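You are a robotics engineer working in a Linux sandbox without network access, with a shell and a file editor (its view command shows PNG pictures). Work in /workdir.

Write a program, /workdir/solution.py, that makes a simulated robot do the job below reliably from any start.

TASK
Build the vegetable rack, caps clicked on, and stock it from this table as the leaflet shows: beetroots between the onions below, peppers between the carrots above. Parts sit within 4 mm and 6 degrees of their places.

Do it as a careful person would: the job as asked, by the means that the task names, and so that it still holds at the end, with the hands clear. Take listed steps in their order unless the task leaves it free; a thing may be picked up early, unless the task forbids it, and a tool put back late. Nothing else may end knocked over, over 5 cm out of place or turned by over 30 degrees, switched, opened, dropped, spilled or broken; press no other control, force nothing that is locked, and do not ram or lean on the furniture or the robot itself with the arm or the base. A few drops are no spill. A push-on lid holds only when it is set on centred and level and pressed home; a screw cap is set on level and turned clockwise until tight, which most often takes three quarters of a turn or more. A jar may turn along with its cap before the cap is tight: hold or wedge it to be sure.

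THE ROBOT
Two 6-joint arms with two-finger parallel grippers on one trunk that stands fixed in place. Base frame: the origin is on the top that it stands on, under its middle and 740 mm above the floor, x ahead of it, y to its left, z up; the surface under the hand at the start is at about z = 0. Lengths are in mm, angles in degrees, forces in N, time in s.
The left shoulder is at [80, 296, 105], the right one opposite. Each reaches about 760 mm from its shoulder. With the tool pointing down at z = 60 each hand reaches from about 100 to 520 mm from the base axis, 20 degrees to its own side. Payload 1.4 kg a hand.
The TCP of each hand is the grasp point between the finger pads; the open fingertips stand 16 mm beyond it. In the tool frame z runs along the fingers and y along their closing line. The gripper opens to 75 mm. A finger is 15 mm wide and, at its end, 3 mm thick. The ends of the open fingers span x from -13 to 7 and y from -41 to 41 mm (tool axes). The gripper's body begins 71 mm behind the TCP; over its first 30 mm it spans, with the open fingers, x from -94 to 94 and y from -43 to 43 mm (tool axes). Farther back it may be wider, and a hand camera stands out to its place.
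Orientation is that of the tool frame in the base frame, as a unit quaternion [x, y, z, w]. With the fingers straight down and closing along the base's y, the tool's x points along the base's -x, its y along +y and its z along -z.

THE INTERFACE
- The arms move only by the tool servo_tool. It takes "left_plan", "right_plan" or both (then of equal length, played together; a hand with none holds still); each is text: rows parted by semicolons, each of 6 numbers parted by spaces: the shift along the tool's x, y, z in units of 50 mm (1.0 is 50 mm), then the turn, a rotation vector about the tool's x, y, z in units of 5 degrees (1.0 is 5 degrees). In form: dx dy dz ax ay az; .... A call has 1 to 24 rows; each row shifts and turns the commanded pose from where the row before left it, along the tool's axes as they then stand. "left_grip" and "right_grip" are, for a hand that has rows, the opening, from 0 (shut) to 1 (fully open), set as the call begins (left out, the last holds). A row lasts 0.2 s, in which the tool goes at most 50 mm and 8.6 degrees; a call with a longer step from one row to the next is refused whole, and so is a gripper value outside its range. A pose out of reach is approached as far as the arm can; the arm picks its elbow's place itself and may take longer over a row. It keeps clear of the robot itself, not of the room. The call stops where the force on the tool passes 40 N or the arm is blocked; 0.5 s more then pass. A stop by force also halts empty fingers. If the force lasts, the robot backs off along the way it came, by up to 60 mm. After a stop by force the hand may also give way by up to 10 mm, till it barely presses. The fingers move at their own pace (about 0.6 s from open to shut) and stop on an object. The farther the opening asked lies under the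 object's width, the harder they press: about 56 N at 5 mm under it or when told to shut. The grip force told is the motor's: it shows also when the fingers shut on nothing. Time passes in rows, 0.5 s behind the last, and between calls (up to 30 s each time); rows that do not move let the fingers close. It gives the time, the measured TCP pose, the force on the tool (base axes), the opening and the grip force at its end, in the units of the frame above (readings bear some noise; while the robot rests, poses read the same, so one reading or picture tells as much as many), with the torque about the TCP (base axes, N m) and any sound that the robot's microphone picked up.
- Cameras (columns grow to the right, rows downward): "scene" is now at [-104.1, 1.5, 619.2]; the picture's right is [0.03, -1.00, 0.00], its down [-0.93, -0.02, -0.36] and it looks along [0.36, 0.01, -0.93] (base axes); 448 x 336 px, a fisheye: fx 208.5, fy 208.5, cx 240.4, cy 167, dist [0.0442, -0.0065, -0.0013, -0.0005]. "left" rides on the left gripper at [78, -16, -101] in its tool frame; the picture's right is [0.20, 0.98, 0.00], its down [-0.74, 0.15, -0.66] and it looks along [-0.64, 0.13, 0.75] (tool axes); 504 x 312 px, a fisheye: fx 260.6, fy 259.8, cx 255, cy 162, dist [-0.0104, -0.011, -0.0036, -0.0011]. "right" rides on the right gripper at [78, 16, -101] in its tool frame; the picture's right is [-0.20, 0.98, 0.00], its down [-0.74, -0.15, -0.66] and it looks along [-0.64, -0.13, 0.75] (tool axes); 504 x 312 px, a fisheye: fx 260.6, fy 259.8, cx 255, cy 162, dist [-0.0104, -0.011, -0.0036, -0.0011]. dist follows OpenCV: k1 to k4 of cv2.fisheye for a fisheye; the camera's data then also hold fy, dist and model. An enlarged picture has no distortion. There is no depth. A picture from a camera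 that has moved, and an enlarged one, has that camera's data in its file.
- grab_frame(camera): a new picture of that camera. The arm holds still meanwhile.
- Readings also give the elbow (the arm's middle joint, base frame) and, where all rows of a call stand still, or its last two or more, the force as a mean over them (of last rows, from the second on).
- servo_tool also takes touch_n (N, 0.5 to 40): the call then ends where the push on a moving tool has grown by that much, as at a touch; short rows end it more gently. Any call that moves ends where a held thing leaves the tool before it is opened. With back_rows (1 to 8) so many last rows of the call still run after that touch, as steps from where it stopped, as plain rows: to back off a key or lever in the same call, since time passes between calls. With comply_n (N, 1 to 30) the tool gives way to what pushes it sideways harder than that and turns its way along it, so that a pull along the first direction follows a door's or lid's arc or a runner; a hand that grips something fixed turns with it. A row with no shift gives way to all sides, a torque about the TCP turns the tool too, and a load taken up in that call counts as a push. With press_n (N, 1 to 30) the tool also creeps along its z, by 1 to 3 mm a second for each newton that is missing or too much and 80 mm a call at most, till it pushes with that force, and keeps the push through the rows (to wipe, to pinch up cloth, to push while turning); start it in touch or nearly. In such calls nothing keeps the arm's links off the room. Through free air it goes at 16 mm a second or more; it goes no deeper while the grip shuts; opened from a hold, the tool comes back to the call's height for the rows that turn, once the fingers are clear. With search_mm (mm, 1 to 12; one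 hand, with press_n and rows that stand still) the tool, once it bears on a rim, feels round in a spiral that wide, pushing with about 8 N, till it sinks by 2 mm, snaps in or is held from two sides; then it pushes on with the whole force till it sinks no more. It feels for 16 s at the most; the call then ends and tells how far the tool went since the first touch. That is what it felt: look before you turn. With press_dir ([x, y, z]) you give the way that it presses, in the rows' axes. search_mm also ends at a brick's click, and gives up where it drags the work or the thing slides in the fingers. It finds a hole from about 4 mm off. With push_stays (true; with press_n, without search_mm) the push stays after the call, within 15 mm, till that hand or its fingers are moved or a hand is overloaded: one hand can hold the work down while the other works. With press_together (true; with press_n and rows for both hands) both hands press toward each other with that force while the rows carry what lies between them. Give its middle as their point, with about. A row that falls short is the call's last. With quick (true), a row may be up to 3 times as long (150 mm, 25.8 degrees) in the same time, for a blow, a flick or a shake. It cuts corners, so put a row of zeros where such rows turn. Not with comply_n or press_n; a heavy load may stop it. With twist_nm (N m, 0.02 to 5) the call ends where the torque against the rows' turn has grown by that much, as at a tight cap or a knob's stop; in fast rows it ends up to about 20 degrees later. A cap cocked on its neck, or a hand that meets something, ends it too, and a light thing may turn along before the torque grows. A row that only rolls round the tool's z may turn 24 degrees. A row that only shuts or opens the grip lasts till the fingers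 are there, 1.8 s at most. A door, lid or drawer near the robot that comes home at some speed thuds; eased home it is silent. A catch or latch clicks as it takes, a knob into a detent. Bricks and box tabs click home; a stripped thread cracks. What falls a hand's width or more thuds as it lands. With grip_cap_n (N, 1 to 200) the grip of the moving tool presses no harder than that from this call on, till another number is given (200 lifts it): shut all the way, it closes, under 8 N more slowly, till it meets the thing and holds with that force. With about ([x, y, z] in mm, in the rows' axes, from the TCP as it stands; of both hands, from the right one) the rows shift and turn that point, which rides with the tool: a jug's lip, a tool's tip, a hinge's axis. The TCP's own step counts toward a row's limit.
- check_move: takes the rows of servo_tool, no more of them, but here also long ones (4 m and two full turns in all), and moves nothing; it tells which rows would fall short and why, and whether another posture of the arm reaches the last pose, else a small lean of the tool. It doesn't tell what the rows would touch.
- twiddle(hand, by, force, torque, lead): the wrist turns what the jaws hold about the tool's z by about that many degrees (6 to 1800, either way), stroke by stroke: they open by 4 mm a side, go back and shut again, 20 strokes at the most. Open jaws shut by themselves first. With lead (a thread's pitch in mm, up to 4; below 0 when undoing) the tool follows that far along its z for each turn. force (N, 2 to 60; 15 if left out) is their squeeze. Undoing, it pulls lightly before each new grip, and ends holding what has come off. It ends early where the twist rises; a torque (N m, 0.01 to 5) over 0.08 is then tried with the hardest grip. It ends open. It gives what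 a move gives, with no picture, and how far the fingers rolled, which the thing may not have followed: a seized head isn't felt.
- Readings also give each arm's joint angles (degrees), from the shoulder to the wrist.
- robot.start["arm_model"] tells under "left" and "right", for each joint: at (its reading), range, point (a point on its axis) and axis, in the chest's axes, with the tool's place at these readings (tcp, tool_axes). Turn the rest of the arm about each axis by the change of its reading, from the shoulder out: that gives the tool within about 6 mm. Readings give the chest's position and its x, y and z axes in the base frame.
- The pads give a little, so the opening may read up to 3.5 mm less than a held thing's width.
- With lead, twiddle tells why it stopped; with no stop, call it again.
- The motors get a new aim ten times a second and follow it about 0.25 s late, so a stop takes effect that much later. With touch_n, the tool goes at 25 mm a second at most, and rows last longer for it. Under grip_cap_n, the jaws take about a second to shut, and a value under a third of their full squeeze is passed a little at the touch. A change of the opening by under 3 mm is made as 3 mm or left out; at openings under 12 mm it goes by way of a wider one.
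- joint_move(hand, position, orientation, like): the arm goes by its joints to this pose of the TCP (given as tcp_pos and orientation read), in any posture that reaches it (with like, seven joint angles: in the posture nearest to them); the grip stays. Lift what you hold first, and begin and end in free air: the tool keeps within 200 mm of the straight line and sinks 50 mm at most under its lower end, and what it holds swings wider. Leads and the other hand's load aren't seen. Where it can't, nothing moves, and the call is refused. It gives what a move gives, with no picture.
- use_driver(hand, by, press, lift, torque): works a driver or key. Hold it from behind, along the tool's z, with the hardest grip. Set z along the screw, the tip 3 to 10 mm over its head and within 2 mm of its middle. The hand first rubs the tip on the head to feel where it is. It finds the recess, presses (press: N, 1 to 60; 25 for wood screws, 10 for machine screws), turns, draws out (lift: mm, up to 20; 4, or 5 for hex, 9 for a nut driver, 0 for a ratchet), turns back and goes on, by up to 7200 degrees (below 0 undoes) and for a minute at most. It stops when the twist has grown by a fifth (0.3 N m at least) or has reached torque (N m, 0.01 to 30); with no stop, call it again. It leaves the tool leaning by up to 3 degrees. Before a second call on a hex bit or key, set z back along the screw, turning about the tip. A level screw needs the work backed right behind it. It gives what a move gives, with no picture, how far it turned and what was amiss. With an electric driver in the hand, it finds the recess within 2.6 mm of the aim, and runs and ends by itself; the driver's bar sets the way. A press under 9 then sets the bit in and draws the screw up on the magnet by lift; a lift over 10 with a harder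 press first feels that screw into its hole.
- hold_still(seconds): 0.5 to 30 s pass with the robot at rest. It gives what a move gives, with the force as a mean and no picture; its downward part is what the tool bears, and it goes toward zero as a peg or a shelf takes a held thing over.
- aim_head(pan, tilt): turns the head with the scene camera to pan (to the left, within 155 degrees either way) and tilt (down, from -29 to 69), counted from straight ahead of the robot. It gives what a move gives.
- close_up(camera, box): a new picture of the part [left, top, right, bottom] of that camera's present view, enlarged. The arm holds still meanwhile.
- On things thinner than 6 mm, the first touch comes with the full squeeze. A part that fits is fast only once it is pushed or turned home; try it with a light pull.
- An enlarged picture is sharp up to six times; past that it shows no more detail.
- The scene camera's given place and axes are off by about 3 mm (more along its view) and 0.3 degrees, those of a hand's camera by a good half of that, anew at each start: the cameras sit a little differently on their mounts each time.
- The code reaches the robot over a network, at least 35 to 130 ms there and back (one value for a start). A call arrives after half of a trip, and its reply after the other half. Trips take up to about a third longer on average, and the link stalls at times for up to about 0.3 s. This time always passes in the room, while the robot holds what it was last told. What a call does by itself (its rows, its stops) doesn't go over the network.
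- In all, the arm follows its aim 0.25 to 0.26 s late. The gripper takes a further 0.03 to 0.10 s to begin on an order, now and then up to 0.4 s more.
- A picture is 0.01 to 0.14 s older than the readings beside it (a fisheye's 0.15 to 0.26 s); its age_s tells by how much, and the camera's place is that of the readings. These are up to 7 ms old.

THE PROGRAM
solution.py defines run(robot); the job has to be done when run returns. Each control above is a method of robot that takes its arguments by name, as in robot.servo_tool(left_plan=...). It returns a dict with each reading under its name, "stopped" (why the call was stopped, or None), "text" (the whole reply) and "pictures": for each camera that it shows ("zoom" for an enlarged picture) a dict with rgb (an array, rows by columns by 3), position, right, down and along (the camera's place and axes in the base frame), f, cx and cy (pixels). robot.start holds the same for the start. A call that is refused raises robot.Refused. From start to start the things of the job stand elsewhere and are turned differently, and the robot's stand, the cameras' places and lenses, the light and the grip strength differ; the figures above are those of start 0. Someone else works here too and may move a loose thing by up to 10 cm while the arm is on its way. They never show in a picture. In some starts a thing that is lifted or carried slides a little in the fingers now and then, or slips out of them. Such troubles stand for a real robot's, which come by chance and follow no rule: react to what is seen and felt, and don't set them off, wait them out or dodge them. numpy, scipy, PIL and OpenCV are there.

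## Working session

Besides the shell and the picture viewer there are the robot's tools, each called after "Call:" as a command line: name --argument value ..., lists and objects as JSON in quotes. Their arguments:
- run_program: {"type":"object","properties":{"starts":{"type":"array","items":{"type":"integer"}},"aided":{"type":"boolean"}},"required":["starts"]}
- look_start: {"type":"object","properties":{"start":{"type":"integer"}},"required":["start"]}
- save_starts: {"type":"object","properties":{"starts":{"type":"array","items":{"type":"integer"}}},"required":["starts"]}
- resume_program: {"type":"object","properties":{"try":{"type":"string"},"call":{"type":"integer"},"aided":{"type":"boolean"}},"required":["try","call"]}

Start 0 reads:
clock: 0.0
left_tcp_pos: [387.8, 220.9, 119.9]
left_orientation: [0.001, 1.0, -0.003, -0.008]
left_ft_force: [0.1, 0.3, -0.2]
left_moment: [-0.02, -0.03, 0.0]
left_opening: 74.9
left_grasp_force: 0.1
left_joint angles: [11.8, 25.0, 0.0, 75.3, 80.5, 89.5, 11.7]
left_elbow: [189.2, 273.2, 344.0]
right_tcp_pos: [396.7, -295.7, 119.2]
right_orientation: [0.002, 1.0, 0.004, -0.017]
right_ft_force: [-0.5, 0.9, -0.3]
right_moment: [-0.02, -0.01, -0.06]
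right_opening: 74.9
right_grasp_force: 0.0
right_joint angles: [0.4, 26.4, 0.0, 73.7, 81.9, 89.6, 0.7]
right_elbow: [196.9, -299.1, 342.1]
chest position: [-0.1, -0.1, 105.0]
chest axes: [[1.0, 0.0, 0.0], [0.0, 1.0, 0.0], [0.0, 0.0, 1.0]]
head pan, tilt: [1.5, 68.8]
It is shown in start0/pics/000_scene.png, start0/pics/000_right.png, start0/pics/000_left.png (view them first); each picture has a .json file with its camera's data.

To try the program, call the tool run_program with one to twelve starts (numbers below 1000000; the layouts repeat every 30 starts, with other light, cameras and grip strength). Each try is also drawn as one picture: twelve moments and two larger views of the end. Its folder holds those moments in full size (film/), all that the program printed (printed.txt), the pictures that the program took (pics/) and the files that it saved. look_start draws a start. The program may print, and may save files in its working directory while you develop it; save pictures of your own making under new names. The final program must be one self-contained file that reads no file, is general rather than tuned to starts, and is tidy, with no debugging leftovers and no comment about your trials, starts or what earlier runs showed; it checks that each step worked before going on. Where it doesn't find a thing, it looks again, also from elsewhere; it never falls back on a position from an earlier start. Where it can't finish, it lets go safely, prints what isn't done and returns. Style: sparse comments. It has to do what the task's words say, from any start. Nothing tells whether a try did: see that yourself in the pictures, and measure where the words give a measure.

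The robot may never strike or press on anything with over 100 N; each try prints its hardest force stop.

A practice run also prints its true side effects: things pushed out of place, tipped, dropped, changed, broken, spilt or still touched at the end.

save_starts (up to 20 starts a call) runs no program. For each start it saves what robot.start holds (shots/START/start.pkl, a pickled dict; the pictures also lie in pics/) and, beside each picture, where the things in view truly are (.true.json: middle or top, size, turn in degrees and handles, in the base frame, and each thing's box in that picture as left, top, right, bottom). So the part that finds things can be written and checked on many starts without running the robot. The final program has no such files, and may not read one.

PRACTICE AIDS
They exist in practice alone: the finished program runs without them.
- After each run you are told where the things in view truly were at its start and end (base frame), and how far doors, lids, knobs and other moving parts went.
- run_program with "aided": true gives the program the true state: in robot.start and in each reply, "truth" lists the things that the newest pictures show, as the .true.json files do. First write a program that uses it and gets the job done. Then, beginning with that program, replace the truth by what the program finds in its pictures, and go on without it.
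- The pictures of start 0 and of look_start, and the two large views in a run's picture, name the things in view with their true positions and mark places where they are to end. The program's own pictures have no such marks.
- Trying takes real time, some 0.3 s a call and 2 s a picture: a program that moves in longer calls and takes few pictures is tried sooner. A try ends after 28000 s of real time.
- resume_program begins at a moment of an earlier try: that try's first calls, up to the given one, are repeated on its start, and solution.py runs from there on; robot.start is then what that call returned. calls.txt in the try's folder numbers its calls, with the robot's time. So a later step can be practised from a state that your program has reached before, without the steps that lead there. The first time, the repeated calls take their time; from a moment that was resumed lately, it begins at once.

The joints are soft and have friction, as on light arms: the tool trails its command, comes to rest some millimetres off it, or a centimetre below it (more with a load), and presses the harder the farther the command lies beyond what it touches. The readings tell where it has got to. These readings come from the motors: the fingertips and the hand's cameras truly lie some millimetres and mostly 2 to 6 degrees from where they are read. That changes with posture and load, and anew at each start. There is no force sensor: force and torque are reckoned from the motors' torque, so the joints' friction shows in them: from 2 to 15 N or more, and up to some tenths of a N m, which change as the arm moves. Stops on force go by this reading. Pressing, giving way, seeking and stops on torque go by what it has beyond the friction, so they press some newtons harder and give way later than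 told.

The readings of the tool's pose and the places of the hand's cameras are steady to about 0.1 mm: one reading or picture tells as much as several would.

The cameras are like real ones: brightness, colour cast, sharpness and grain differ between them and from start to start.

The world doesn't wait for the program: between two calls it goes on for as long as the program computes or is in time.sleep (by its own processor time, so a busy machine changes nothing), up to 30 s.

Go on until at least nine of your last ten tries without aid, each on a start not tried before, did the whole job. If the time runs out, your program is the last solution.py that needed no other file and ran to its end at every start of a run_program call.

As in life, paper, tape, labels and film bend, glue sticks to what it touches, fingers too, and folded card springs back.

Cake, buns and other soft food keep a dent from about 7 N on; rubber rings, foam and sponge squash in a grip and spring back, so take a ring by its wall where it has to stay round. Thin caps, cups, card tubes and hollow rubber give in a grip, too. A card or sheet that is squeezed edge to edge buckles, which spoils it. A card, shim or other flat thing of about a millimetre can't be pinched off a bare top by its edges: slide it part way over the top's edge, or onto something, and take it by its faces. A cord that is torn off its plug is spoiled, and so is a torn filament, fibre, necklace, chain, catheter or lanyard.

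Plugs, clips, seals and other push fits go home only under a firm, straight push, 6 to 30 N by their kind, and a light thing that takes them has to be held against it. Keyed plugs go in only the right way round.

```bash
cd /workdir; ls -laR . | head -50; cat start0/pics/*.json; nproc; free -g; python3 -V; pip list 2>/dev/null
```

```text
.:
total 16
drwxr-xr-x  4 agent agent 4096 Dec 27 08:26 .
drwxr-xr-x 22 root  root  4096 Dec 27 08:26 ..
drwxr-xr-x  2 agent agent 4096 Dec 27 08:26 pics
drwxr-xr-x  3 agent agent 4096 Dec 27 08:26 start0

./pics:
total 8
drwxr-xr-x 2 agent agent 4096 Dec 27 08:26 .
drwxr-xr-x 4 agent agent 4096 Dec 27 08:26 ..

./start0:
total 12
drwxr-xr-x 3 agent agent 4096 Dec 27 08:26 .
drwxr-xr-x 4 agent agent 4096 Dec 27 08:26 ..
drwxr-xr-x 2 agent agent 4096 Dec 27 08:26 pics

./start0/pics:
total 696
drwxr-xr-x 2 agent agent   4096 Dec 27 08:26 .
drwxr-xr-x 3 agent agent   4096 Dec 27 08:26 ..
-rw-r--r-- 1 agent agent    274 Jan  1  1970 000_left.json
-rw-r--r-- 1 agent agent 250554 Jan  1  1970 000_left.png
-rw-r--r-- 1 agent agent    274 Jan  1  1970 000_right.json
-rw-r--r-- 1 agent agent 235068 Jan  1  1970 000_right.png
-rw-r--r-- 1 agent agent    271 Jan  1  1970 000_scene.json
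-rw-r--r-- 1 agent agent 198958 Jan  1  1970 000_scene.png
{"position": [311.3, 205.5, 221.5], "right": [-0.2024, 0.9793, -0.0025], "down": [0.7482, 0.1563, 0.6448], "along": [0.6318, 0.1286, -0.7643], "f": 260.6, "cx": 255.0, "cy": 162.0, "fy": 259.8, "dist": [-0.0104, -0.011, -0.0036, -0.0011], "model": "fisheye", "age_s": 0.175}{"position": [322.4, -280.9, 222.7], "right": [0.2068, 0.9783, 0.0004], "down": [0.7599, -0.161, 0.6297], "along": [0.6161, -0.1299, -0.7769], "f": 260.6, "cx": 255.0, "cy": 162.0, "fy": 259.8, "dist": [-0.0104, -0.011, -0.0036, -0.0011], "model": "fisheye", "age_s": 0.195}{"position": [-104.1, 1.5, 619.2], "right": [0.0255, -0.9997, 0.0], "down": [-0.9317, -0.0238, -0.3624], "along": [0.3622, 0.0092, -0.932], "f": 208.5, "cx": 240.4, "cy": 167.0, "fy": 208.5, "dist": [0.0442, -0.0065, -0.0013, -0.0005], "model": "fisheye", "age_s": 0.185}2
               total        used        free      shared  buff/cache   available
Mem:               3           0           3           0           0           3
Swap:              0           0           0
Python 3.13.15
```

View /workdir/start0/pics/000_scene.png

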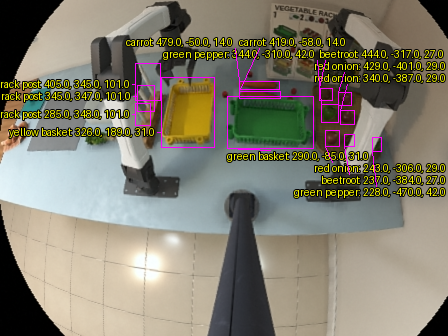

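View /workdir/start0/pics/000_right.png

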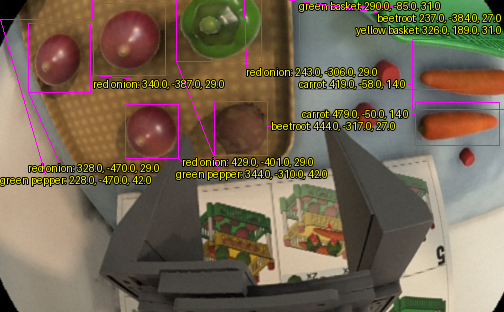

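View /workdir/start0/pics/000_left.png

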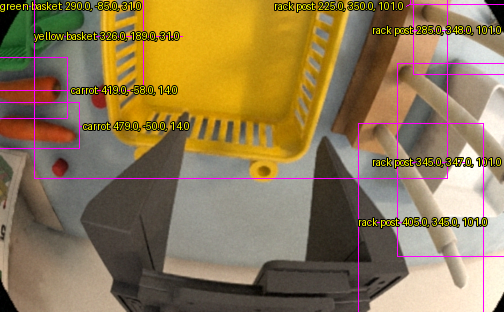

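Call:
save_starts --starts '[0,1,2,3,4,5,6,7,8,9,10,11,12,13,14,15,16,17,18,19]'

```text
shots/0: start.pkl, pics/000_scene.true.json, pics/000_right.true.json, pics/000_left.true.json
shots/1: start.pkl, pics/000_scene.true.json, pics/000_right.true.json, pics/000_left.true.json
shots/2: start.pkl, pics/000_scene.true.json, pics/000_right.true.json, pics/000_left.true.json
shots/3: start.pkl, pics/000_scene.true.json, pics/000_right.true.json, pics/000_left.true.json
shots/4: start.pkl, pics/000_scene.true.json, pics/000_right.true.json, pics/000_left.true.json
shots/5: start.pkl, pics/000_scene.true.json, pics/000_right.true.json, pics/000_left.true.json
shots/6: start.pkl, pics/000_scene.true.json, pics/000_right.true.json, pics/000_left.true.json
shots/7: start.pkl, pics/000_scene.true.json, pics/000_right.true.json, pics/000_left.true.json
shots/8: start.pkl, pics/000_scene.true.json, pics/000_right.true.json, pics/000_left.true.json
shots/9: start.pkl, pics/000_scene.true.json, pics/000_right.true.json, pics/000_left.true.json
shots/10: start.pkl, pics/000_scene.true.json, pics/000_right.true.json, pics/000_left.true.json
shots/11: start.pkl, pics/000_scene.true.json, pics/000_right.true.json, pics/000_left.true.json
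shots/12: start.pkl, pics/000_scene.true.json, pics/000_right.true.json, pics/000_left.true.json
shots/13: start.pkl, pics/000_scene.true.json, pics/000_right.true.json, pics/000_left.true.json
shots/14: start.pkl, pics/000_scene.true.json, pics/000_right.true.json, pics/000_left.true.json
shots/15: start.pkl, pics/000_scene.true.json, pics/000_right.true.json, pics/000_left.true.json
shots/16: start.pkl, pics/000_scene.true.json, pics/000_right.true.json, pics/000_left.true.json
shots/17: start.pkl, pics/000_scene.true.json, pics/000_right.true.json, pics/000_left.true.json
shots/18: start.pkl, pics/000_scene.true.json, pics/000_right.true.json, pics/000_left.true.json
shots/19: start.pkl, pics/000_scene.true.json, pics/000_right.true.json, pics/000_left.true.json
```

Call:
look_start --start 1

```text
clock: 0.0
left_tcp_pos: [392.4, 295.6, 113.3]
left_orientation: [-0.001, 1.0, -0.003, -0.017]
left_ft_force: [-0.6, 0.5, 0.5]
left_moment: [0.0, 0.0, 0.0]
left_opening: 75.2
left_grasp_force: 0.0
left_joint angles: [0.5, 25.3, 0.0, 76.6, 80.1, 89.6, 0.6]
left_elbow: [192.9, 299.1, 344.0]
right_tcp_pos: [397.2, -295.7, 119.4]
right_orientation: [0.002, 1.0, 0.003, -0.017]
right_ft_force: [-0.4, 0.9, -0.9]
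right_moment: [-0.02, 0.01, 0.03]
right_opening: 75.2
right_grasp_force: 0.0
right_joint angles: [0.5, 26.4, 0.0, 73.6, 81.9, 89.7, 0.7]
right_elbow: [197.1, -298.9, 342.1]
chest position: [-0.2, 0.0, 105.0]
chest axes: [[1.0, 0.0, 0.0], [0.0, 1.0, 0.0], [0.0, 0.0, 1.0]]
head pan, tilt: [-0.7, 45.4]
pictures: runs/002_start1/pics/000_scene.png, runs/002_start1/pics/000_right.png, runs/002_start1/pics/000_left.png
```

```bash
cd /workdir; ls -R shots/0 runs; cat shots/0/pics/000_scene.true.json; echo; python3 -c "
import pickle
d=pickle.load(open('shots/0/start.pkl','rb'))
for k,v in d.items():
    if k=='pictures':
        for c,p in v.items(): print(c,{a:(b.shape if hasattr(b,'shape') else b) for a,b in p.items()})
    else: print(k,':',v)
"; python3 -c "import cv2,scipy,numpy,PIL;print(cv2.__version__,scipy.__version__,numpy.__version__,PIL.__version__)"; python3 -c "import matplotlib"; python3 -c "import torch"; python3 -c "import sklearn"; which gcc g++ cc
```

```text
runs:
002_start1

runs/002_start1:
pics

runs/002_start1/pics:
000_left.json
000_left.png
000_right.json
000_right.png
000_scene.json
000_scene.png

shots/0:
pics
start.pkl

shots/0/pics:
000_left.json
000_left.png
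000_left.true.json
000_right.json
000_right.png
000_right.true.json
000_scene.json
000_scene.png
000_scene.true.json
{"time_s": 0.0, "things": [{"name": "green basket", "centre": [290.0, -85.0, 31.0], "size": [276.0, 161.0, 62.0], "yaw": -92.0, "tilt": 0, "foot_top_z": [0.0, 62.0], "box": [227, 96, 313, 148]}, {"name": "yellow basket", "centre": [326.0, 189.0, 31.0], "size": [277.0, 161.0, 62.0], "yaw": 2.0, "tilt": 0, "foot_top_z": [0.0, 62.0], "box": [161, 77, 214, 147]}, {"name": "rack post", "centre": [225.0, 350.0, 101.0], "size": [15.0, 15.0, 190.0], "yaw": -91.0, "tilt": 0, "foot_top_z": [6.0, 196.0]}, {"name": "rack post", "centre": [285.0, 348.0, 101.0], "size": [15.0, 15.0, 190.0], "yaw": -91.0, "tilt": 0, "foot_top_z": [6.0, 196.0], "box": [135, 103, 150, 125]}, {"name": "rack post", "centre": [345.0, 347.0, 101.0], "size": [15.0, 15.0, 190.0], "yaw": -91.0, "tilt": 0, "foot_top_z": [6.0, 196.0], "box": [137, 85, 154, 111]}, {"name": "rack post", "centre": [405.0, 345.0, 101.0], "size": [15.0, 15.0, 190.0], "yaw": -91.0, "tilt": 0, "foot_top_z": [6.0, 196.0], "box": [135, 63, 160, 100]}, {"name": "red onion", "centre": [243.0, -306.0, 29.0], "size": [51.0, 50.0, 52.0], "yaw": -94.0, "tilt": 16, "foot_top_z": [-4.0, 62.0], "box": [325, 130, 339, 146]}, {"name": "red onion", "centre": [340.0, -387.0, 29.0], "size": [51.0, 50.0, 52.0], "yaw": 66.0, "tilt": 16, "foot_top_z": [-4.0, 62.0], "box": [340, 110, 354, 124]}, {"name": "red onion", "centre": [328.0, -470.0, 29.0], "size": [51.0, 50.0, 52.0], "yaw": 106.0, "tilt": 16, "foot_top_z": [-4.0, 62.0]}, {"name": "red onion", "centre": [429.0, -401.0, 29.0], "size": [51.0, 50.0, 52.0], "yaw": -174.0, "tilt": 16, "foot_top_z": [-4.0, 62.0], "box": [338, 92, 351, 105]}, {"name": "beetroot", "centre": [237.0, -384.0,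 27.0], "size": [45.0, 48.0, 45.0], "yaw": -55.0, "tilt": 0, "foot_top_z": [4.0, 49.0], "box": [344, 134, 354, 146]}, {"name": "beetroot", "centre": [444.0, -317.0, 27.0], "size": [45.0, 48.0, 45.0], "yaw": 145.0, "tilt": 0, "foot_top_z": [4.0, 49.0], "box": [319, 88, 332, 100]}, {"name": "green pepper", "centre": [228.0, -470.0, 42.0], "size": [51.0, 52.0, 77.0], "yaw": -15.0, "tilt": 3, "foot_top_z": [2.0, 82.0], "box": [372, 137, 381, 151]}, {"name": "green pepper", "centre": [344.0, -310.0, 42.0], "size": [51.0, 52.0, 77.0], "yaw": 25.0, "tilt": 3, "foot_top_z": [2.0, 82.0], "box": [321, 104, 338, 122]}, {"name": "carrot", "centre": [419.0, -58.0, 14.0], "size": [150.0, 31.0, 31.0], "yaw": -90.0, "tilt": 9, "foot_top_z": [-5.0, 33.0], "box": [239, 91, 280, 98]}, {"name": "carrot", "centre": [479.0, -50.0, 14.0], "size": [150.0, 31.0, 31.0], "yaw": 87.0, "tilt": 9, "foot_top_z": [-5.0, 33.0], "box": [239, 81, 279, 89]}]}
stopped : None
text : clock: 0.0
left_tcp_pos: [387.8, 220.9, 119.9]
left_orientation: [0.001, 1.0, -0.003, -0.008]
left_ft_force: [0.1, 0.3, -0.2]
left_moment: [-0.02, -0.03, 0.0]
left_opening: 74.9
left_grasp_force: 0.1
left_joint angles: [11.8, 25.0, 0.0, 75.3, 80.5, 89.5, 11.7]
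left_elbow: [189.2, 273.2, 344.0]
right_tcp_pos: [396.7, -295.7, 119.2]
right_orientation: [0.002, 1.0, 0.004, -0.017]
right_ft_force: [-0.5, 0.9, -0.3]
right_moment: [-0.02, -0.01, -0.06]
right_opening: 74.9
right_grasp_force: 0.0
right_joint angles: [0.4, 26.4, 0.0, 73.7, 81.9, 89.6, 0.7]
right_elbow: [196.9, -299.1, 342.1]
chest position: [-0.1, -0.1, 105.0]
chest axes: [[1.0, 0.0, 0.0], [0.0, 1.0, 0.0], [0.0, 0.0, 1.0]]
head pan, tilt: [1.5, 68.8]
clock : 0.0
left_tcp_pos : [387.8, 220.9, 119.9]
left_orientation : [0.001, 1.0, -0.003, -0.008]
left_ft_force : [0.1, 0.3, -0.2]
left_moment : [-0.02, -0.03, 0.0]
left_opening : 74.9
left_grasp_force : 0.1
left_joint angles : [11.8, 25.0, 0.0, 75.3, 80.5, 89.5, 11.7]
left_elbow : [189.2, 273.2, 344.0]
right_tcp_pos : [396.7, -295.7, 119.2]
right_orientation : [0.002, 1.0, 0.004, -0.017]
right_ft_force : [-0.5, 0.9, -0.3]
right_moment : [-0.02, -0.01, -0.06]
right_opening : 74.9
right_grasp_force : 0.0
right_joint angles : [0.4, 26.4, 0.0, 73.7, 81.9, 89.6, 0.7]
right_elbow : [196.9, -299.1, 342.1]
chest position : [-0.1, -0.1, 105.0]
chest axes : [[1.0, 0.0, 0.0], [0.0, 1.0, 0.0], [0.0, 0.0, 1.0]]
head pan, tilt : [1.5, 68.8]
scene {'position': (3,), 'right': (3,), 'down': (3,), 'along': (3,), 'f': 208.5, 'cx': 240.4, 'cy': 167.0, 'fy': 208.5, 'dist': (4,), 'model': 'fisheye', 'age_s': 0.185, 'rgb': (336, 448, 3)}
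right {'position': (3,), 'right': (3,), 'down': (3,), 'along': (3,), 'f': 260.6, 'cx': 255.0, 'cy': 162.0, 'fy': 259.8, 'dist': (4,), 'model': 'fisheye', 'age_s': 0.195, 'rgb': (312, 504, 3)}
left {'position': (3,), 'right': (3,), 'down': (3,), 'along': (3,), 'f': 260.6, 'cx': 255.0, 'cy': 162.0, 'fy': 259.8, 'dist': (4,), 'model': 'fisheye', 'age_s': 0.175, 'rgb': (312, 504, 3)}
arm_model : {'left': {'at': [11.79, 25.03, 0.0, 75.26, 80.49, 89.48, 11.73], 'range': [[-148.0, 173.0], [-88.0, 118.0], [0.0, 0.0], [2.0, 175.0], [-88.0, 88.0], [2.0, 178.0], [-118.0, 118.0]], 'point': [[60.0, 300.0, -40.9], [79.6, 295.9, 0.0], [79.6, 295.9, 0.0], [188.9, 273.1, 239.2], [435.4, 221.6, 254.5], [473.1, 213.8, 180.0], [433.9, 221.6, 145.3]], 'axis': [[0.0, 0.0, -1.0], [0.2043, 0.9789, 0.0], [0.0, 0.0, 0.0], [0.2043, 0.9789, 0.0], [0.2043, 0.9789, 0.0], [0.9788, -0.2043, -0.0135], [0.0151, 0.0061, 0.9999]], 'slides': [False, False, False, False, False, False, False], 'tcp': [387.9, 220.9, 14.9], 'tool_axes': [[-0.9999, 0.001, 0.0151], [0.0009, 1.0, -0.0061], [-0.0151, -0.0061, -0.9999]]}, 'right': {'at': [0.42, 26.38, 0.0, 73.7, 81.89, 89.57, 0.65], 'range': [[-148.0, 173.0], [-88.0, 118.0], [0.0, 0.0], [2.0, 175.0], [-88.0, 88.0], [2.0, 178.0], [-118.0, 118.0]], 'point': [[60.0, -300.0, -40.9], [80.0, -299.8, 0.0], [80.0, -299.8, 0.0], [197.3, -299.0, 236.5], [449.0, -297.1, 252.7], [485.9, -296.9, 177.4], [445.2, -296.9, 143.5]], 'axis': [[0.0, 0.0, 1.0], [-0.0073, 1.0, 0.0], [0.0, 0.0, 0.0], [-0.0073, 1.0, 0.0], [-0.0073, 1.0, 0.0], [-0.9994, -0.0073, 0.0344], [-0.0344, 0.0073, -0.9994]], 'slides': [False, False, False, False, False, False, False], 'tcp': [396.8, -295.8, 14.1], 'tool_axes': [[-0.9994, 0.0041, 0.0344], [0.0043, 1.0, 0.0072], [-0.0344, 0.0073, -0.9994]]}}
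4.12.0 1.16.1 2.3.5 12.3.0Traceback (most recent call last):
  File "<string>", line 1, in <module>
    import matplotlib
ModuleNotFoundError: No module named 'matplotlib'
Traceback (most recent call last):
  File "<string>", line 1, in <module>
    import torch
ModuleNotFoundError: No module named 'torch'
Traceback (most recent call last):
  File "<string>", line 1, in <module>
    import sklearn
ModuleNotFoundError: No module named 'sklearn'
which: no gcc in (/usr/local/sbin:/usr/local/bin:/usr/sbin:/usr/bin:/sbin:/bin)
which: no g++ in (/usr/local/sbin:/usr/local/bin:/usr/sbin:/usr/bin:/sbin:/bin)
which: no cc in (/usr/local/sbin:/usr/local/bin:/usr/sbin:/usr/bin:/sbin:/bin)
```

View /workdir/runs/002_start1/pics/000_scene.png

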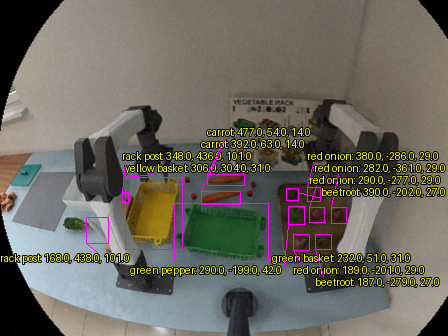

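Call:
save_starts --starts '[20,21,22,23,24,25,26,27,28,29]'

```text
shots/20: start.pkl, pics/000_scene.true.json, pics/000_right.true.json, pics/000_left.true.json
shots/21: start.pkl, pics/000_scene.true.json, pics/000_right.true.json, pics/000_left.true.json
shots/22: start.pkl, pics/000_scene.true.json, pics/000_right.true.json, pics/000_left.true.json
shots/23: start.pkl, pics/000_scene.true.json, pics/000_right.true.json, pics/000_left.true.json
shots/24: start.pkl, pics/000_scene.true.json, pics/000_right.true.json, pics/000_left.true.json
shots/25: start.pkl, pics/000_scene.true.json, pics/000_right.true.json, pics/000_left.true.json
shots/26: start.pkl, pics/000_scene.true.json, pics/000_right.true.json, pics/000_left.true.json
shots/27: start.pkl, pics/000_scene.true.json, pics/000_right.true.json, pics/000_left.true.json
shots/28: start.pkl, pics/000_scene.true.json, pics/000_right.true.json, pics/000_left.true.json
shots/29: start.pkl, pics/000_scene.true.json, pics/000_right.true.json, pics/000_left.true.json
```

```bash
cd /workdir; mkdir -p tmp; cat > tmp/mont.py <<'E'
import pickle,json,numpy as np,cv2
ims=[]
for s in range(30):
    d=pickle.load(open(f'shots/{s}/start.pkl','rb'))
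    im=d['pictures']['scene']['rgb'][:,:,::-1].copy()
    cv2.putText(im,str(s),(5,20),0,0.7,(0,0,255),2)
    ims.append(im)
    T={}
    for c in ('scene','left','right'):
        for t in json.load(open(f'shots/{s}/pics/000_{c}.true.json'))['things']:
            T[(t['name'],tuple(t['centre']))]=t
    print(s,d['head pan, tilt'],d['left_tcp_pos'],d['right_tcp_pos'],d['pictures']['scene']['position'])
    for n in ['green basket','yellow basket','rack post','carrot','red onion','beetroot','green pepper']:
        print('   ',n,[(int(t['centre'][0]),int(t['centre'][1]),int(t['yaw'])) for k,t in T.items() if k[0]==n])
    print('   other',[k for k in T if k[0] not in ['green basket','yellow basket','rack post','carrot','red onion','beetroot','green pepper']])
for k in range(3):
    a=ims[k*12:k*12+12]
    while len(a)<12:a.append(np.zeros_like(ims[0]))
    cv2.imwrite(f'tmp/m{k}.png',np.vstack([np.hstack(a[i*4:i*4+4]) for i in range(3)]))
E
python3 tmp/mont.py
```

```text
0 [1.5, 68.8] [387.8, 220.9, 119.9] [396.7, -295.7, 119.2] [-104.1    1.5  619.2]
    green basket [(290, -85, -92)]
    yellow basket [(326, 189, 2)]
    rack post [(225, 350, -91), (285, 348, -91), (345, 347, -91), (405, 345, -91)]
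    carrot [(419, -58, -90), (479, -50, 87)]
    red onion [(243, -306, -94), (340, -387, 66), (328, -470, 106), (429, -401, -174)]
    beetroot [(237, -384, -55), (444, -317, 145)]
    green pepper [(228, -470, -15), (344, -310, 25)]
   other []
1 [-0.7, 45.4] [392.4, 295.6, 113.3] [397.2, -295.7, 119.4] [-79.1  -1.  647.4]
    green basket [(232, 51, -98)]
    yellow basket [(306, 304, 1)]
    rack post [(168, 438, -91), (228, 437, -91), (288, 437, -91), (348, 436, -91)]
    carrot [(392, 63, -74), (477, 54, 96)]
    red onion [(189, -201, -91), (290, -277, 69), (282, -361, 109), (380, -286, -171)]
    beetroot [(187, -279, -52), (390, -202, 148)]
    green pepper [(290, -199, 28)]
   other [('post cap', (407.0, -45.0, 9.0))]
2 [-42.1, 68.8] [396.6, 294.9, 113.3] [397.3, -296.1, 119.5] [-118.2  -37.7  618.3]
    green basket [(251, -343, -87)]
    yellow basket [(319, -85, 177)]
    rack post [(244, 76, -94), (304, 72, -94), (364, 68, -94), (424, 64, -94)]
    carrot [(410, -352, -98), (487, -347, 83)]
    red onion [(142, -610, -81), (255, -666, 79), (262, -750, 119), (345, -660, -161)]
    beetroot [(153, -687, -42), (340, -575, 158)]
    green pepper [(164, -772, -2), (241, -590, 38)]
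   other []
3 [-16.4, 68.8] [396.7, 295.3, 112.9] [395.9, -295.2, 119.8] [-106.4  -15.8  619.2]
    green basket [(271, -47, -80)]
    yellow basket [(385, 237, 0)]
    rack post [(263, 374, -92), (323, 373, -92), (383, 371, -92), (443, 369, -92)]
    carrot [(410, -48, -91), (475, -53, 90)]
    red onion [(206, -329, -85), (316, -392, 75), (317, -477, 115), (405, -392, -165)]
    beetroot [(213, -406, -46), (406, -307, 154)]
    green pepper [(219, -492, -6), (307, -316, 34)]
   other []
4 [-19.2, 44.1] [396.7, 295.3, 112.6] [396.6, -295.7, 119.1] [-82.5 -26.9 649.3]
    green basket [(272, -332, -98)]
    yellow basket [(264, -78, 0)]
    rack post [(168, 53, -91), (228, 52, -91), (288, 51, -91), (348, 51, -91)]
    carrot [(413, -367, -95), (480, -352, 89)]
    red onion [(149, -576, -86), (256, -642, 74), (255, -727, 114), (346, -645, -166)]
    beetroot [(153, -653, -47), (349, -559, 153)]
    green pepper [(156, -740, -7), (249, -566, 33)]
   other []
5 [15.3, 41.3] [398.3, 294.5, 109.9] [399.1, -296.0, 125.9] [-78.9  22.2 653.5]
    green basket [(237, 38, -83)]
    yellow basket [(414, 312, -10)]
    rack post [(224, 478, -90), (284, 478, -90), (344, 478, -90), (404, 477, -90)]
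    carrot [(389, 37, -101), (465, 39, 84)]
    red onion [(220, -228, -84), (330, -291, 76), (332, -375, 116), (420, -290, -164)]
    beetroot [(228, -306, -45), (420, -205, 155)]
    green pepper [(234, -392, -5), (320, -215, 35)]
   other []
6 [0.8, 60.7] [396.6, 295.3, 113.3] [397.8, -296.2, 119.4] [-94.3   0.9 627.7]
    green basket [(259, 55, -94)]
    yellow basket [(283, 299, -2)]
    rack post [(268, 447, -87), (328, 450, -87), (388, 453, -87), (448, 456, -87)]
    carrot [(398, 51, -93), (479, 52, 85)]
    red onion [(219, -194, -84), (330, -256, 76), (333, -341, 116), (419, -254, -164)]
    beetroot [(227, -272, -45), (419, -169, 155)]
    green pepper [(234, -358, -5), (319, -180, 35)]
   other []
7 [-1.2, 52.8] [396.1, 294.9, 108.0] [398.4, -294.8, 123.9] [-85.7  -1.6 637.4]
    green basket [(166, -10, -86)]
    yellow basket [(352, 259, 170)]
    rack post [(274, 427, -94), (334, 423, -94), (394, 419, -94), (453, 414, -94)]
    carrot [(346, 0, -108), (471, -8, 78)]
    red onion [(231, -248, -94), (329, -330, 66), (316, -413, 106), (417, -344, -174)]
    beetroot [(225, -326, -55), (432, -260, 145)]
    green pepper [(216, -412, -15), (332, -253, 25)]
   other []
8 [-23.9, 67.5] [392.8, 295.2, 113.0] [396.4, -294.9, 118.9] [-107.4  -23.2  620.3]
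    green basket [(270, -269, -82)]
    yellow basket [(216, -4, -174)]
    rack post [(230, 162, -86), (289, 166, -86), (349, 171, -86), (409, 175, -86)]
    carrot [(408, -263, -90), (479, -250, 87)]
    red onion [(218, -525, -83), (330, -585, 77), (334, -670, 117), (419, -582, -163)]
    beetroot [(227, -603, -44), (417, -497, 156)]
    green pepper [(236, -689, -4), (318, -509, 36)]
   other []
9 [6.4, 50.8] [397.4, 295.4, 112.2] [397.4, -295.3, 118.9] [-84.3   8.5 640. ]
    green basket [(233, -21, -83)]
    yellow basket [(412, 242, -1)]
    rack post [(220, 411, -86), (280, 415, -86), (340, 419, -86), (400, 423, -86)]
    carrot [(386, 9, -98), (464, 16, 103)]
    red onion [(229, -257, -95), (325, -339, 65), (311, -423, 105), (413, -355, -175)]
    beetroot [(221, -335, -56), (429, -271, 144)]
    green pepper [(211, -421, -16), (330, -262, 24)]
   other []
10 [-25.3, 43.5] [392.5, 295.3, 114.0] [396.2, -295.8, 119.6] [-85.4 -35.3 650.2]
    green basket [(273, -337, -96)]
    yellow basket [(305, -88, -2)]
    rack post [(268, 65, -88), (328, 67, -88), (388, 70, -88), (448, 72, -88)]
    carrot [(406, -350, -87), (487, -354, 93)]
    red onion [(196, -571, -97), (288, -657, 63), (271, -740, 103), (376, -677, -177)]
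    beetroot [(185, -648, -58), (395, -594, 142)]
    green pepper [(171, -733, -18), (296, -580, 22)]
   other []
11 [15.1, 44.8] [397.2, 295.1, 113.3] [398.2, -295.4, 119.1] [-81.4  21.1 648.3]
    green basket [(232, 60, -93)]
    yellow basket [(314, 300, 1)]
    rack post [(289, 472, -100), (348, 462, -100), (407, 451, -100), (466, 441, -100)]
    carrot [(361, 104, -85), (458, 63, 88)]
    red onion [(220, -234, -83), (331, -296, 77), (334, -380, 117), (421, -294, -163)]
    beetroot [(229, -312, -45), (420, -208, 155)]
    green pepper [(236, -398, -5), (320, -219, 35)]
   other []
12 [-3.9, 68.8] [396.4, 295.3, 113.3] [397.6, -295.2, 119.6] [-104.2   -3.8  619.2]
    green basket [(259, 45, -103)]
    yellow basket [(284, 298, 2)]
    rack post [(182, 471, -96), (241, 464, -96), (301, 458, -96), (361, 452, -96)]
    carrot [(411, 47, -92), (496, 49, 93)]
    red onion [(228, -200, -94), (326, -281, 66), (313, -365, 106), (414, -295, -174)]
    beetroot [(222, -278, -55), (429, -211, 145)]
    green pepper [(213, -364, -15), (329, -204, 25)]
   other []
13 [-21.5, 59.4] [398.0, 295.2, 113.6] [396.0, -295.3, 120.0] [-97.3 -24.7 629.3]
    green basket [(274, -273, -89)]
    yellow basket [(246, 1, 7)]
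    rack post [(277, 152, -86), (337, 156, -86), (397, 160, -86), (457, 164, -86)]
    carrot [(410, -255, -94), (484, -246, 83)]
    red onion [(138, -510, -88), (244, -580, 72), (240, -665, 112), (333, -585, -168)]
    beetroot [(140, -588, -49), (339, -500, 151)]
    green pepper [(141, -675, -9), (239, -503, 31)]
   other []
14 [-7.1, 46.7] [396.5, 295.2, 113.6] [395.0, -296.3, 120.4] [-80.7  -9.9 645.6]
    green basket [(253, -250, -86)]
    yellow basket [(249, 25, -5)]
    rack post [(318, 168, -87), (378, 171, -87), (438, 175, -87), (497, 178, -87)]
    carrot [(395, -239, -93), (466, -243, 78)]
    red onion [(179, -540, -72), (299, -579, 88), (319, -661, 128), (387, -560, -152)]
    beetroot [(202, -615, -33), (370, -476, 167)]
    green pepper [(226, -698, 7), (274, -506, 47)]
   other []
15 [-21.7, 41.5] [396.6, 295.2, 113.1] [399.5, -294.9, 119.4] [-82.  -31.  653.1]
    green basket [(255, -271, -78)]
    yellow basket [(321, -9, 1)]
    rack post [(327, 152, -92), (387, 150, -92), (447, 147, -92), (506, 145, -92)]
    carrot [(414, -237, -92), (481, -257, 90)]
    red onion [(171, -520, -94), (270, -600, 67), (258, -684, 107), (358, -613, -173)]
    beetroot [(166, -598, -55), (372, -529, 145)]
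    green pepper [(158, -684, -15), (272, -523, 25)]
   other []
16 [6.8, 58.7] [387.9, 220.7, 123.8] [396.5, -294.9, 119.2] [-92.3   8.1 630.1]
    green basket [(257, -62, -84)]
    yellow basket [(380, 204, 8)]
    rack post [(260, 373, -96), (319, 367, -96), (379, 361, -96), (439, 355, -96)]
    carrot [(392, -39, -91), (471, -58, 91)]
    red onion [(218, -296, -87), (325, -364, 73), (323, -448, 113), (414, -367, -167)]
    beetroot [(222, -374, -48), (418, -281, 152)]
    green pepper [(224, -460, -8), (318, -287, 32)]
   other []
17 [-9.9, 38.8] [397.1, 295.1, 111.8] [396.9, -295.4, 119.1] [-75.5 -14.8 657. ]
    green basket [(231, -46, -88)]
    yellow basket [(359, 203, -1)]
    rack post [(151, 378, -92), (211, 376, -92), (271, 374, -92), (331, 372, -92)]
    carrot [(396, -66, -86), (479, -50, 78)]
    red onion [(241, -272, -98), (333, -359, 62), (315, -442, 102), (420, -379, -178)]
    beetroot [(230, -349, -59), (440, -296, 141)]
    green pepper [(215, -434, -19), (341, -282, 21)]
   other []
18 [5.9, 65.8] [396.8, 295.7, 114.8] [396.3, -295.4, 121.0] [-100.6    6.2  622.2]
    green basket [(177, 62, -73)]
    yellow basket [(334, 355, 0)]
    rack post [(132, 523, -99), (191, 514, -99), (250, 504, -99), (309, 495, -99)]
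    carrot [(350, 152, -91), (474, 84, 93)]
    red onion [(227, -174, -92), (328, -251, 68), (319, -335, 108), (417, -262, -172)]
    beetroot [(224, -252, -53), (428, -177, 147)]
    green pepper [(219, -339, -13), (328, -174, 27)]
   other []
19 [3.9, 58.2] [397.1, 295.7, 113.0] [397.4, -295.6, 119.4] [-91.5   4.7 630.7]
    green basket [(283, 43, -91)]
    yellow basket [(403, 287, -2)]
    rack post [(136, 447, -83), (196, 454, -83), (256, 461, -83), (315, 468, -83)]
    carrot [(411, 45, -87), (483, 43, 92)]
    red onion [(199, -198, -86), (307, -265, 74), (306, -350, 114), (397, -268, -166)]
    beetroot [(204, -276, -47), (400, -182, 153)]
    green pepper [(207, -363, -7), (300, -189, 33)]
   other []
20 [6.6, 63.6] [397.4, 295.1, 112.6] [396.8, -295.8, 119.1] [-98.1   7.2 624.5]
    green basket [(259, 39, -100)]
    yellow basket [(350, 299, -1)]
    rack post [(184, 469, -97), (244, 461, -97), (303, 454, -97), (363, 446, -97)]
    carrot [(403, 34, -96), (479, 50, 87)]
    red onion [(214, -201, -93), (314, -280, 67), (303, -364, 107), (402, -293, -173)]
    beetroot [(210, -279, -54), (415, -209, 146)]
    green pepper [(203, -365, -14), (316, -203, 26)]
   other []
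21 [-13.5, 45.0] [395.5, 294.9, 113.1] [397.1, -295.8, 118.9] [-81.  -19.1 648. ]
    green basket [(275, -239, -88)]
    yellow basket [(268, 7, -179)]
    rack post [(244, 153, -87), (303, 155, -87), (363, 158, -87), (423, 161, -87)]
    carrot [(400, -269, -90), (472, -256, 85)]
    red onion [(174, -488, -100), (263, -578, 60), (242, -660, 100), (349, -601, -180)]
    beetroot [(160, -564, -61), (373, -519, 139)]
    green pepper [(143, -649, -21), (274, -501, 19)]
   other []
22 [-9.0, 43.6] [396.5, 294.4, 112.7] [396.9, -295.6, 119.2] [-78.7 -12.9 650. ]
    green basket [(229, -49, -101)]
    yellow basket [(289, 211, 175)]
    rack post [(209, 367, -88), (268, 369, -88), (328, 372, -88), (388, 374, -88)]
    carrot [(375, -97, -90), (458, -60, 75)]
    red onion [(195, -297, -86), (303, -364, 74), (302, -448, 114), (393, -366, -166)]
    beetroot [(200, -375, -47), (396, -280, 153)]
    green pepper [(203, -461, -7), (296, -287, 33)]
   other []
23 [-1.0, 49.7] [395.7, 295.4, 110.0] [401.0, -294.1, 132.0] [-82.7  -1.4 641.6]
    green basket [(212, -5, -173)]
    yellow basket [(254, 198, 0)]
    rack post [(238, 376, -92), (298, 373, -92), (358, 371, -92), (417, 369, -92)]
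    carrot [(406, -57, -97), (478, -66, 85)]
    red onion [(201, -323, -80), (315, -378, 80), (323, -462, 120), (405, -371, -160)]
    beetroot [(214, -400, -41), (399, -286, 159)]
    green pepper [(226, -486, -1), (301, -303, 39)]
   other []
24 [6.1, 54.5] [398.0, 294.9, 111.7] [397.1, -295.4, 119.0] [-87.8   7.8 635.2]
    green basket [(241, 77, -95)]
    yellow basket [(292, 351, -3)]
    rack post [(216, 496, -85), (275, 501, -85), (335, 507, -85), (395, 512, -85)]
    carrot [(378, 87, -84), (480, 94, 94)]
    red onion [(216, -174, -92), (316, -251, 68), (307, -335, 108), (405, -262, -172)]
    beetroot [(213, -251, -53), (417, -177, 147)]
    green pepper [(207, -338, -13), (317, -173, 27)]
   other []
25 [5.6, 55.2] [397.1, 295.3, 114.0] [394.1, -296.3, 120.5] [-88.5   7.1 634.4]
    green basket [(210, 35, -177)]
    yellow basket [(412, 311, -3)]
    rack post [(317, 457, -88), (377, 459, -88), (437, 462, -88), (497, 464, -88)]
    carrot [(406, 57, -100), (488, 65, 91)]
    red onion [(195, -205, -79), (311, -257, 81), (320, -341, 121), (400, -248, -159)]
    beetroot [(210, -281, -40), (392, -163, 160)]
    green pepper [(224, -367, 0), (294, -182, 40)]
   other []
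26 [-10.6, 68.8] [398.5, 295.6, 115.4] [397.0, -294.8, 123.3] [-105.   -10.3  619.2]
    green basket [(249, -264, -89)]
    yellow basket [(207, 27, 173)]
    rack post [(163, 177, -91), (223, 175, -91), (283, 174, -91), (343, 172, -91)]
    carrot [(392, -254, -98), (500, -233, 92)]
    red onion [(140, -511, -95), (237, -593, 66), (224, -676, 106), (326, -608, -174)]
    beetroot [(134, -589, -56), (341, -524, 144)]
    green pepper [(124, -675, -16), (241, -516, 24)]
   other []
27 [5.8, 45.7] [394.8, 295.1, 116.0] [397.6, -295.5, 119.0] [-79.6   8.1 647. ]
    green basket [(259, -23, -84)]
    yellow basket [(350, 236, -1)]
    rack post [(282, 416, -96), (342, 410, -96), (401, 404, -96), (461, 397, -96)]
    carrot [(410, 13, -101), (479, 0, 87)]
    red onion [(207, -246, -89), (312, -318, 71), (307, -402, 111), (401, -324, -169)]
    beetroot [(209, -324, -50), (409, -239, 150)]
    green pepper [(208, -410, -10), (309, -241, 30)]
   other []
28 [0.8, 55.8] [387.8, 220.3, 118.8] [396.0, -295.2, 125.6] [-88.7   1.1 633.6]
    green basket [(229, -61, -78)]
    yellow basket [(325, 211, 0)]
    rack post [(218, 356, -94), (278, 351, -94), (337, 347, -94), (397, 343, -94)]
    carrot [(395, -59, -102), (469, -32, 90)]
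    red onion [(229, -306, -96), (324, -390, 64), (309, -473, 104), (412, -407, -176)]
    beetroot [(221, -384, -57), (429, -324, 143)]
    green pepper [(209, -470, -17), (330, -313, 23)]
   other []
29 [16.0, 55.3] [393.6, 295.2, 113.1] [396.3, -295.2, 119.1] [-91.   19.8 634.2]
    green basket [(262, 47, -86)]
    yellow basket [(333, 298, -2)]
    rack post [(262, 472, -99), (322, 463, -99), (381, 453, -99), (440, 443, -99)]
    carrot [(399, 25, -98), (481, 29, 101)]
    red onion [(244, -206, -99), (335, -294, 61), (316, -376, 101), (422, -315, -179)]
    beetroot [(232, -283, -60), (444, -233, 140)]
    green pepper [(217, -368, -20), (345, -217, 20)]
   other []
```

View /workdir/tmp/m0.png

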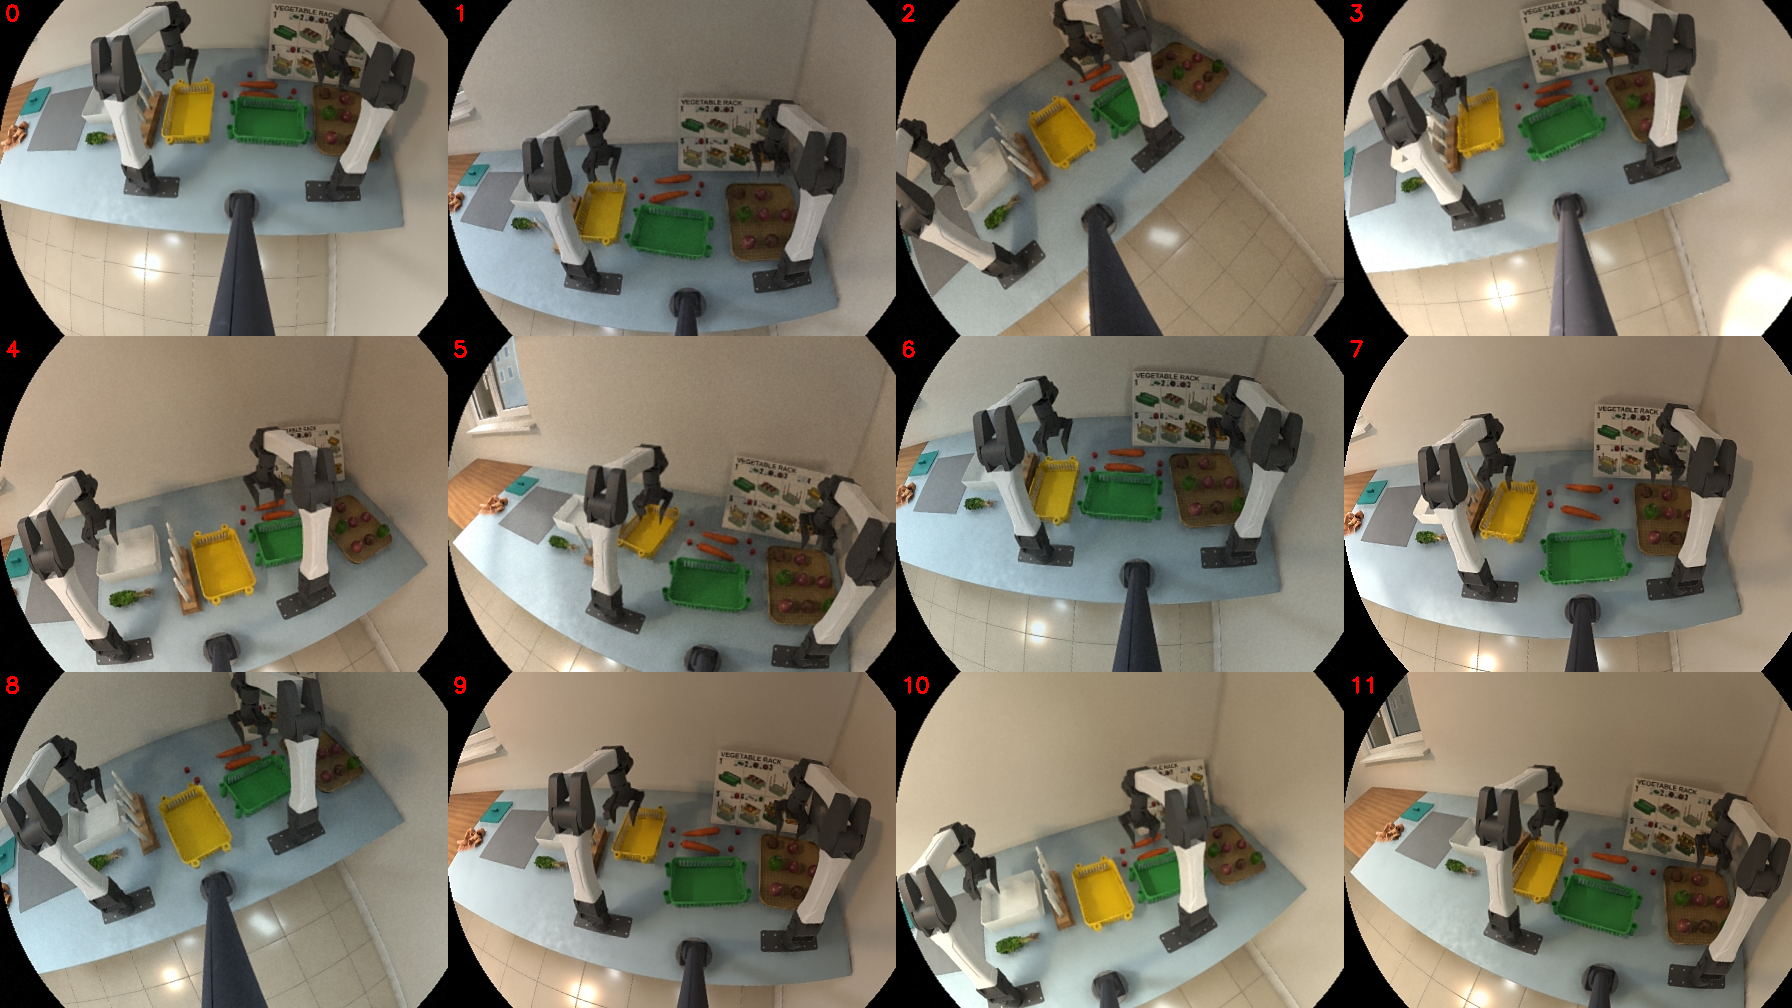

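```bash
cd /workdir; cat > solution.py <<'E'
import numpy as np, cv2, pickle
from scipy.spatial.transform import Rotation as Ro

def proj(p, X):
    X=np.asarray(X,float)-p['position']
    x,y,z=X@p['right'],X@p['down'],X@p['along']
    r=np.hypot(x,y); th=np.arctan2(r,z); k=p['dist']
    td=th*(1+k[0]*th**2+k[1]*th**4+k[2]*th**6+k[3]*th**8)
    return p['cx']+p['f']*td*x/r, p['cy']+p['fy']*td*y/r

def run(robot):
    print([m for m in dir(robot) if not m.startswith('_')])
    r=robot.servo_tool(left_plan="0 0 -0.9 0 0 0;"*4+"0 0 0 0 0 0", right_plan="0 0 -0.9 0 0 0;"*4+"0 0 0 0 0 0")
    print(r['text']); print(r.keys(), r['pictures'].keys())
    r=robot.servo_tool(left_plan="0.5 0.9 0 0 0 0;"*5+"0 0 0 0 0 0", right_plan="0.5 -0.9 0 0 0 0;"*5+"0 0 0 0 0 0")
    print(r['text'])
    r=robot.aim_head(pan=0,tilt=55)
    print(r['text'])
    r=robot.grab_frame(camera='scene')
    print(r['text'])
    p=r['pictures']['scene']
    for X,w in (((540,-100,120),60),((540,-30,120),38),((540,-170,120),38),((259,55,30),55),((283,299,30),55),((360,450,100),55),((440,50,0),45),((320,-260,20),55)):
        u,v=proj(p,X)
        r=robot.close_up(camera='scene',box=[int(u-w),int(v-w*.75),int(u+w),int(v+w*.75)])
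        print(r['text'])
        print({a:(b.shape if a=='rgb' else b) for a,b in r['pictures']['zoom'].items()})
    for t in r.get('truth',[]): print(t)
E
```

```text
(no output)
```

Call:
run_program --starts '[6]' --aided true

```text
start 6: the program crashed; ended at 1 s after 2 calls; force stops 0; side effects: none; picture: runs/004_start6/film.png
truly, at the start (base frame, mm): green basket middle [259.0, 55.0, 31.0], turned -94.0 degrees; yellow basket middle [283.0, 299.0, 31.0], turned -2.0 degrees; rack post middle [268.0, 447.0, 101.0], turned -87.0 degrees; rack post middle [328.0, 450.0, 101.0], turned -87.0 degrees; rack post middle [388.0, 453.0, 101.0], turned -87.0 degrees; rack post middle [448.0, 456.0, 101.0], turned -87.0 degrees; red onion middle [219.0, -194.0, 29.0], turned -84.0 degrees; red onion middle [330.0, -256.0, 29.0], turned 76.0 degrees; red onion middle [333.0, -341.0, 29.0], turned 116.0 degrees; red onion middle [419.0, -254.0, 29.0], turned -164.0 degrees; beetroot middle [227.0, -272.0, 27.0], turned -45.0 degrees; beetroot middle [419.0, -169.0, 27.0], turned 155.0 degrees; green pepper middle [234.0, -358.0, 42.0], turned -5.0 degrees; green pepper middle [319.0, -180.0, 42.0], turned 35.0 degrees; carrot middle [398.0, 51.0, 14.0], turned -93.0 degrees; carrot middle [479.0, 52.0, 14.0], turned 85.0 degrees
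truly, at the end (base frame, mm): green basket middle [259.0, 55.0, 31.0], turned -94.0 degrees; yellow basket middle [283.0, 299.0, 31.0], turned -2.0 degrees; rack post middle [268.0, 447.0, 101.0], turned -87.0 degrees; rack post middle [328.0, 450.0, 101.0], turned -87.0 degrees; rack post middle [388.0, 453.0, 101.0], turned -87.0 degrees; rack post middle [448.0, 456.0, 101.0], turned -87.0 degrees; red onion middle [219.0, -194.0, 29.0], turned -84.0 degrees; red onion middle [330.0, -256.0, 29.0], turned 76.0 degrees; red onion middle [333.0, -341.0, 29.0], turned 116.0 degrees; red onion middle [419.0, -254.0, 29.0], turned -164.0 degrees; beetroot middle [227.0, -272.0, 27.0], turned -45.0 degrees; beetroot middle [419.0, -169.0, 27.0], turned 155.0 degrees; green pepper middle [234.0, -358.0, 42.0], turned -5.0 degrees; green pepper middle [319.0, -180.0, 42.0], turned 35.0 degrees; carrot middle [398.0, 51.0, 14.0], turned -93.0 degrees; carrot middle [479.0, 52.0, 14.0], turned 85.0 degrees
['Refused', 'start']
clock: 0.8
left_tcp_pos: [396.7, 295.6, 150.5]
left_orientation: [-0.001, 1.0, -0.004, -0.004]
left_ft_force: [-7.6, -0.1, -4.4]
left_moment: [0.0, -0.09, 0.02]
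left_opening: 75.0
left_grasp_force: 0.0
left_joint angles: [0.4, 25.9, 0.0, 67.0, 87.7, 89.5, 0.6]
left_elbow: [194.9, 299.1, 343.2]
left hand out of reach, approached as far as the arm can: row 1 (row 1: joint 4 at its end (1 is at the shoulder); short by 9.0 mm and 0.0 degrees)
right_tcp_pos: [397.4, -296.1, 147.2]
right_orientation: [-0.01, 1.0, 0.005, -0.009]
right_ft_force: [-7.3, -0.5, -4.1]
right_moment: [0.05, -0.07, -0.03]
right_opening: 75.0
right_grasp_force: 0.2
right_joint angles: [0.5, 26.4, 0.0, 67.1, 87.5, 89.4, -0.7]
right_elbow: [197.1, -298.9, 342.1]
right hand out of reach, approached as far as the arm can: row 1 (row 1: joint 4 at its end (1 is at the shoulder); short by 19.0 mm and 0.0 degrees)
left joints allow a turn about the tool's z of: [120.0, -120.0]
right joints allow a turn about the tool's z of: [120.0, -120.0]
chest position: [-0.1, -0.1, 104.9]
chest axes: [[1.0, 0.0, 0.0], [0.0, 1.0, 0.0], [0.0, 0.0, 1.0]]
head pan, tilt: [0.8, 60.7]
dict_keys(['stopped', 'text', 'clock', 'left_tcp_pos', 'left_orientation', 'left_ft_force', 'left_moment', 'left_opening', 'left_grasp_force', 'left_joint angles', 'left_elbow', 'left hand out of reach, approached as far as the arm can', 'right_tcp_pos', 'right_orientation', 'right_ft_force', 'right_moment', 'right_opening', 'right_grasp_force', 'right_joint angles', 'right_elbow', 'right hand out of reach, approached as far as the arm can', "left joints allow a turn about the tool's z of", "right joints allow a turn about the tool's z of", 'chest position', 'chest axes', 'head pan, tilt', 'truth', 'pictures']) dict_keys([])
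Traceback (most recent call last):
  File "solution.py", line 15, in run
    r=robot.servo_tool(left_plan="0.5 0.9 0 0 0 0;"*5+"0 0 0 0 0 0", right_plan="0.5 -0.9 0 0 0 0;"*5+"0 0 0 0 0 0")
Refused: row 1 steps farther than a row can; nothing moved
```

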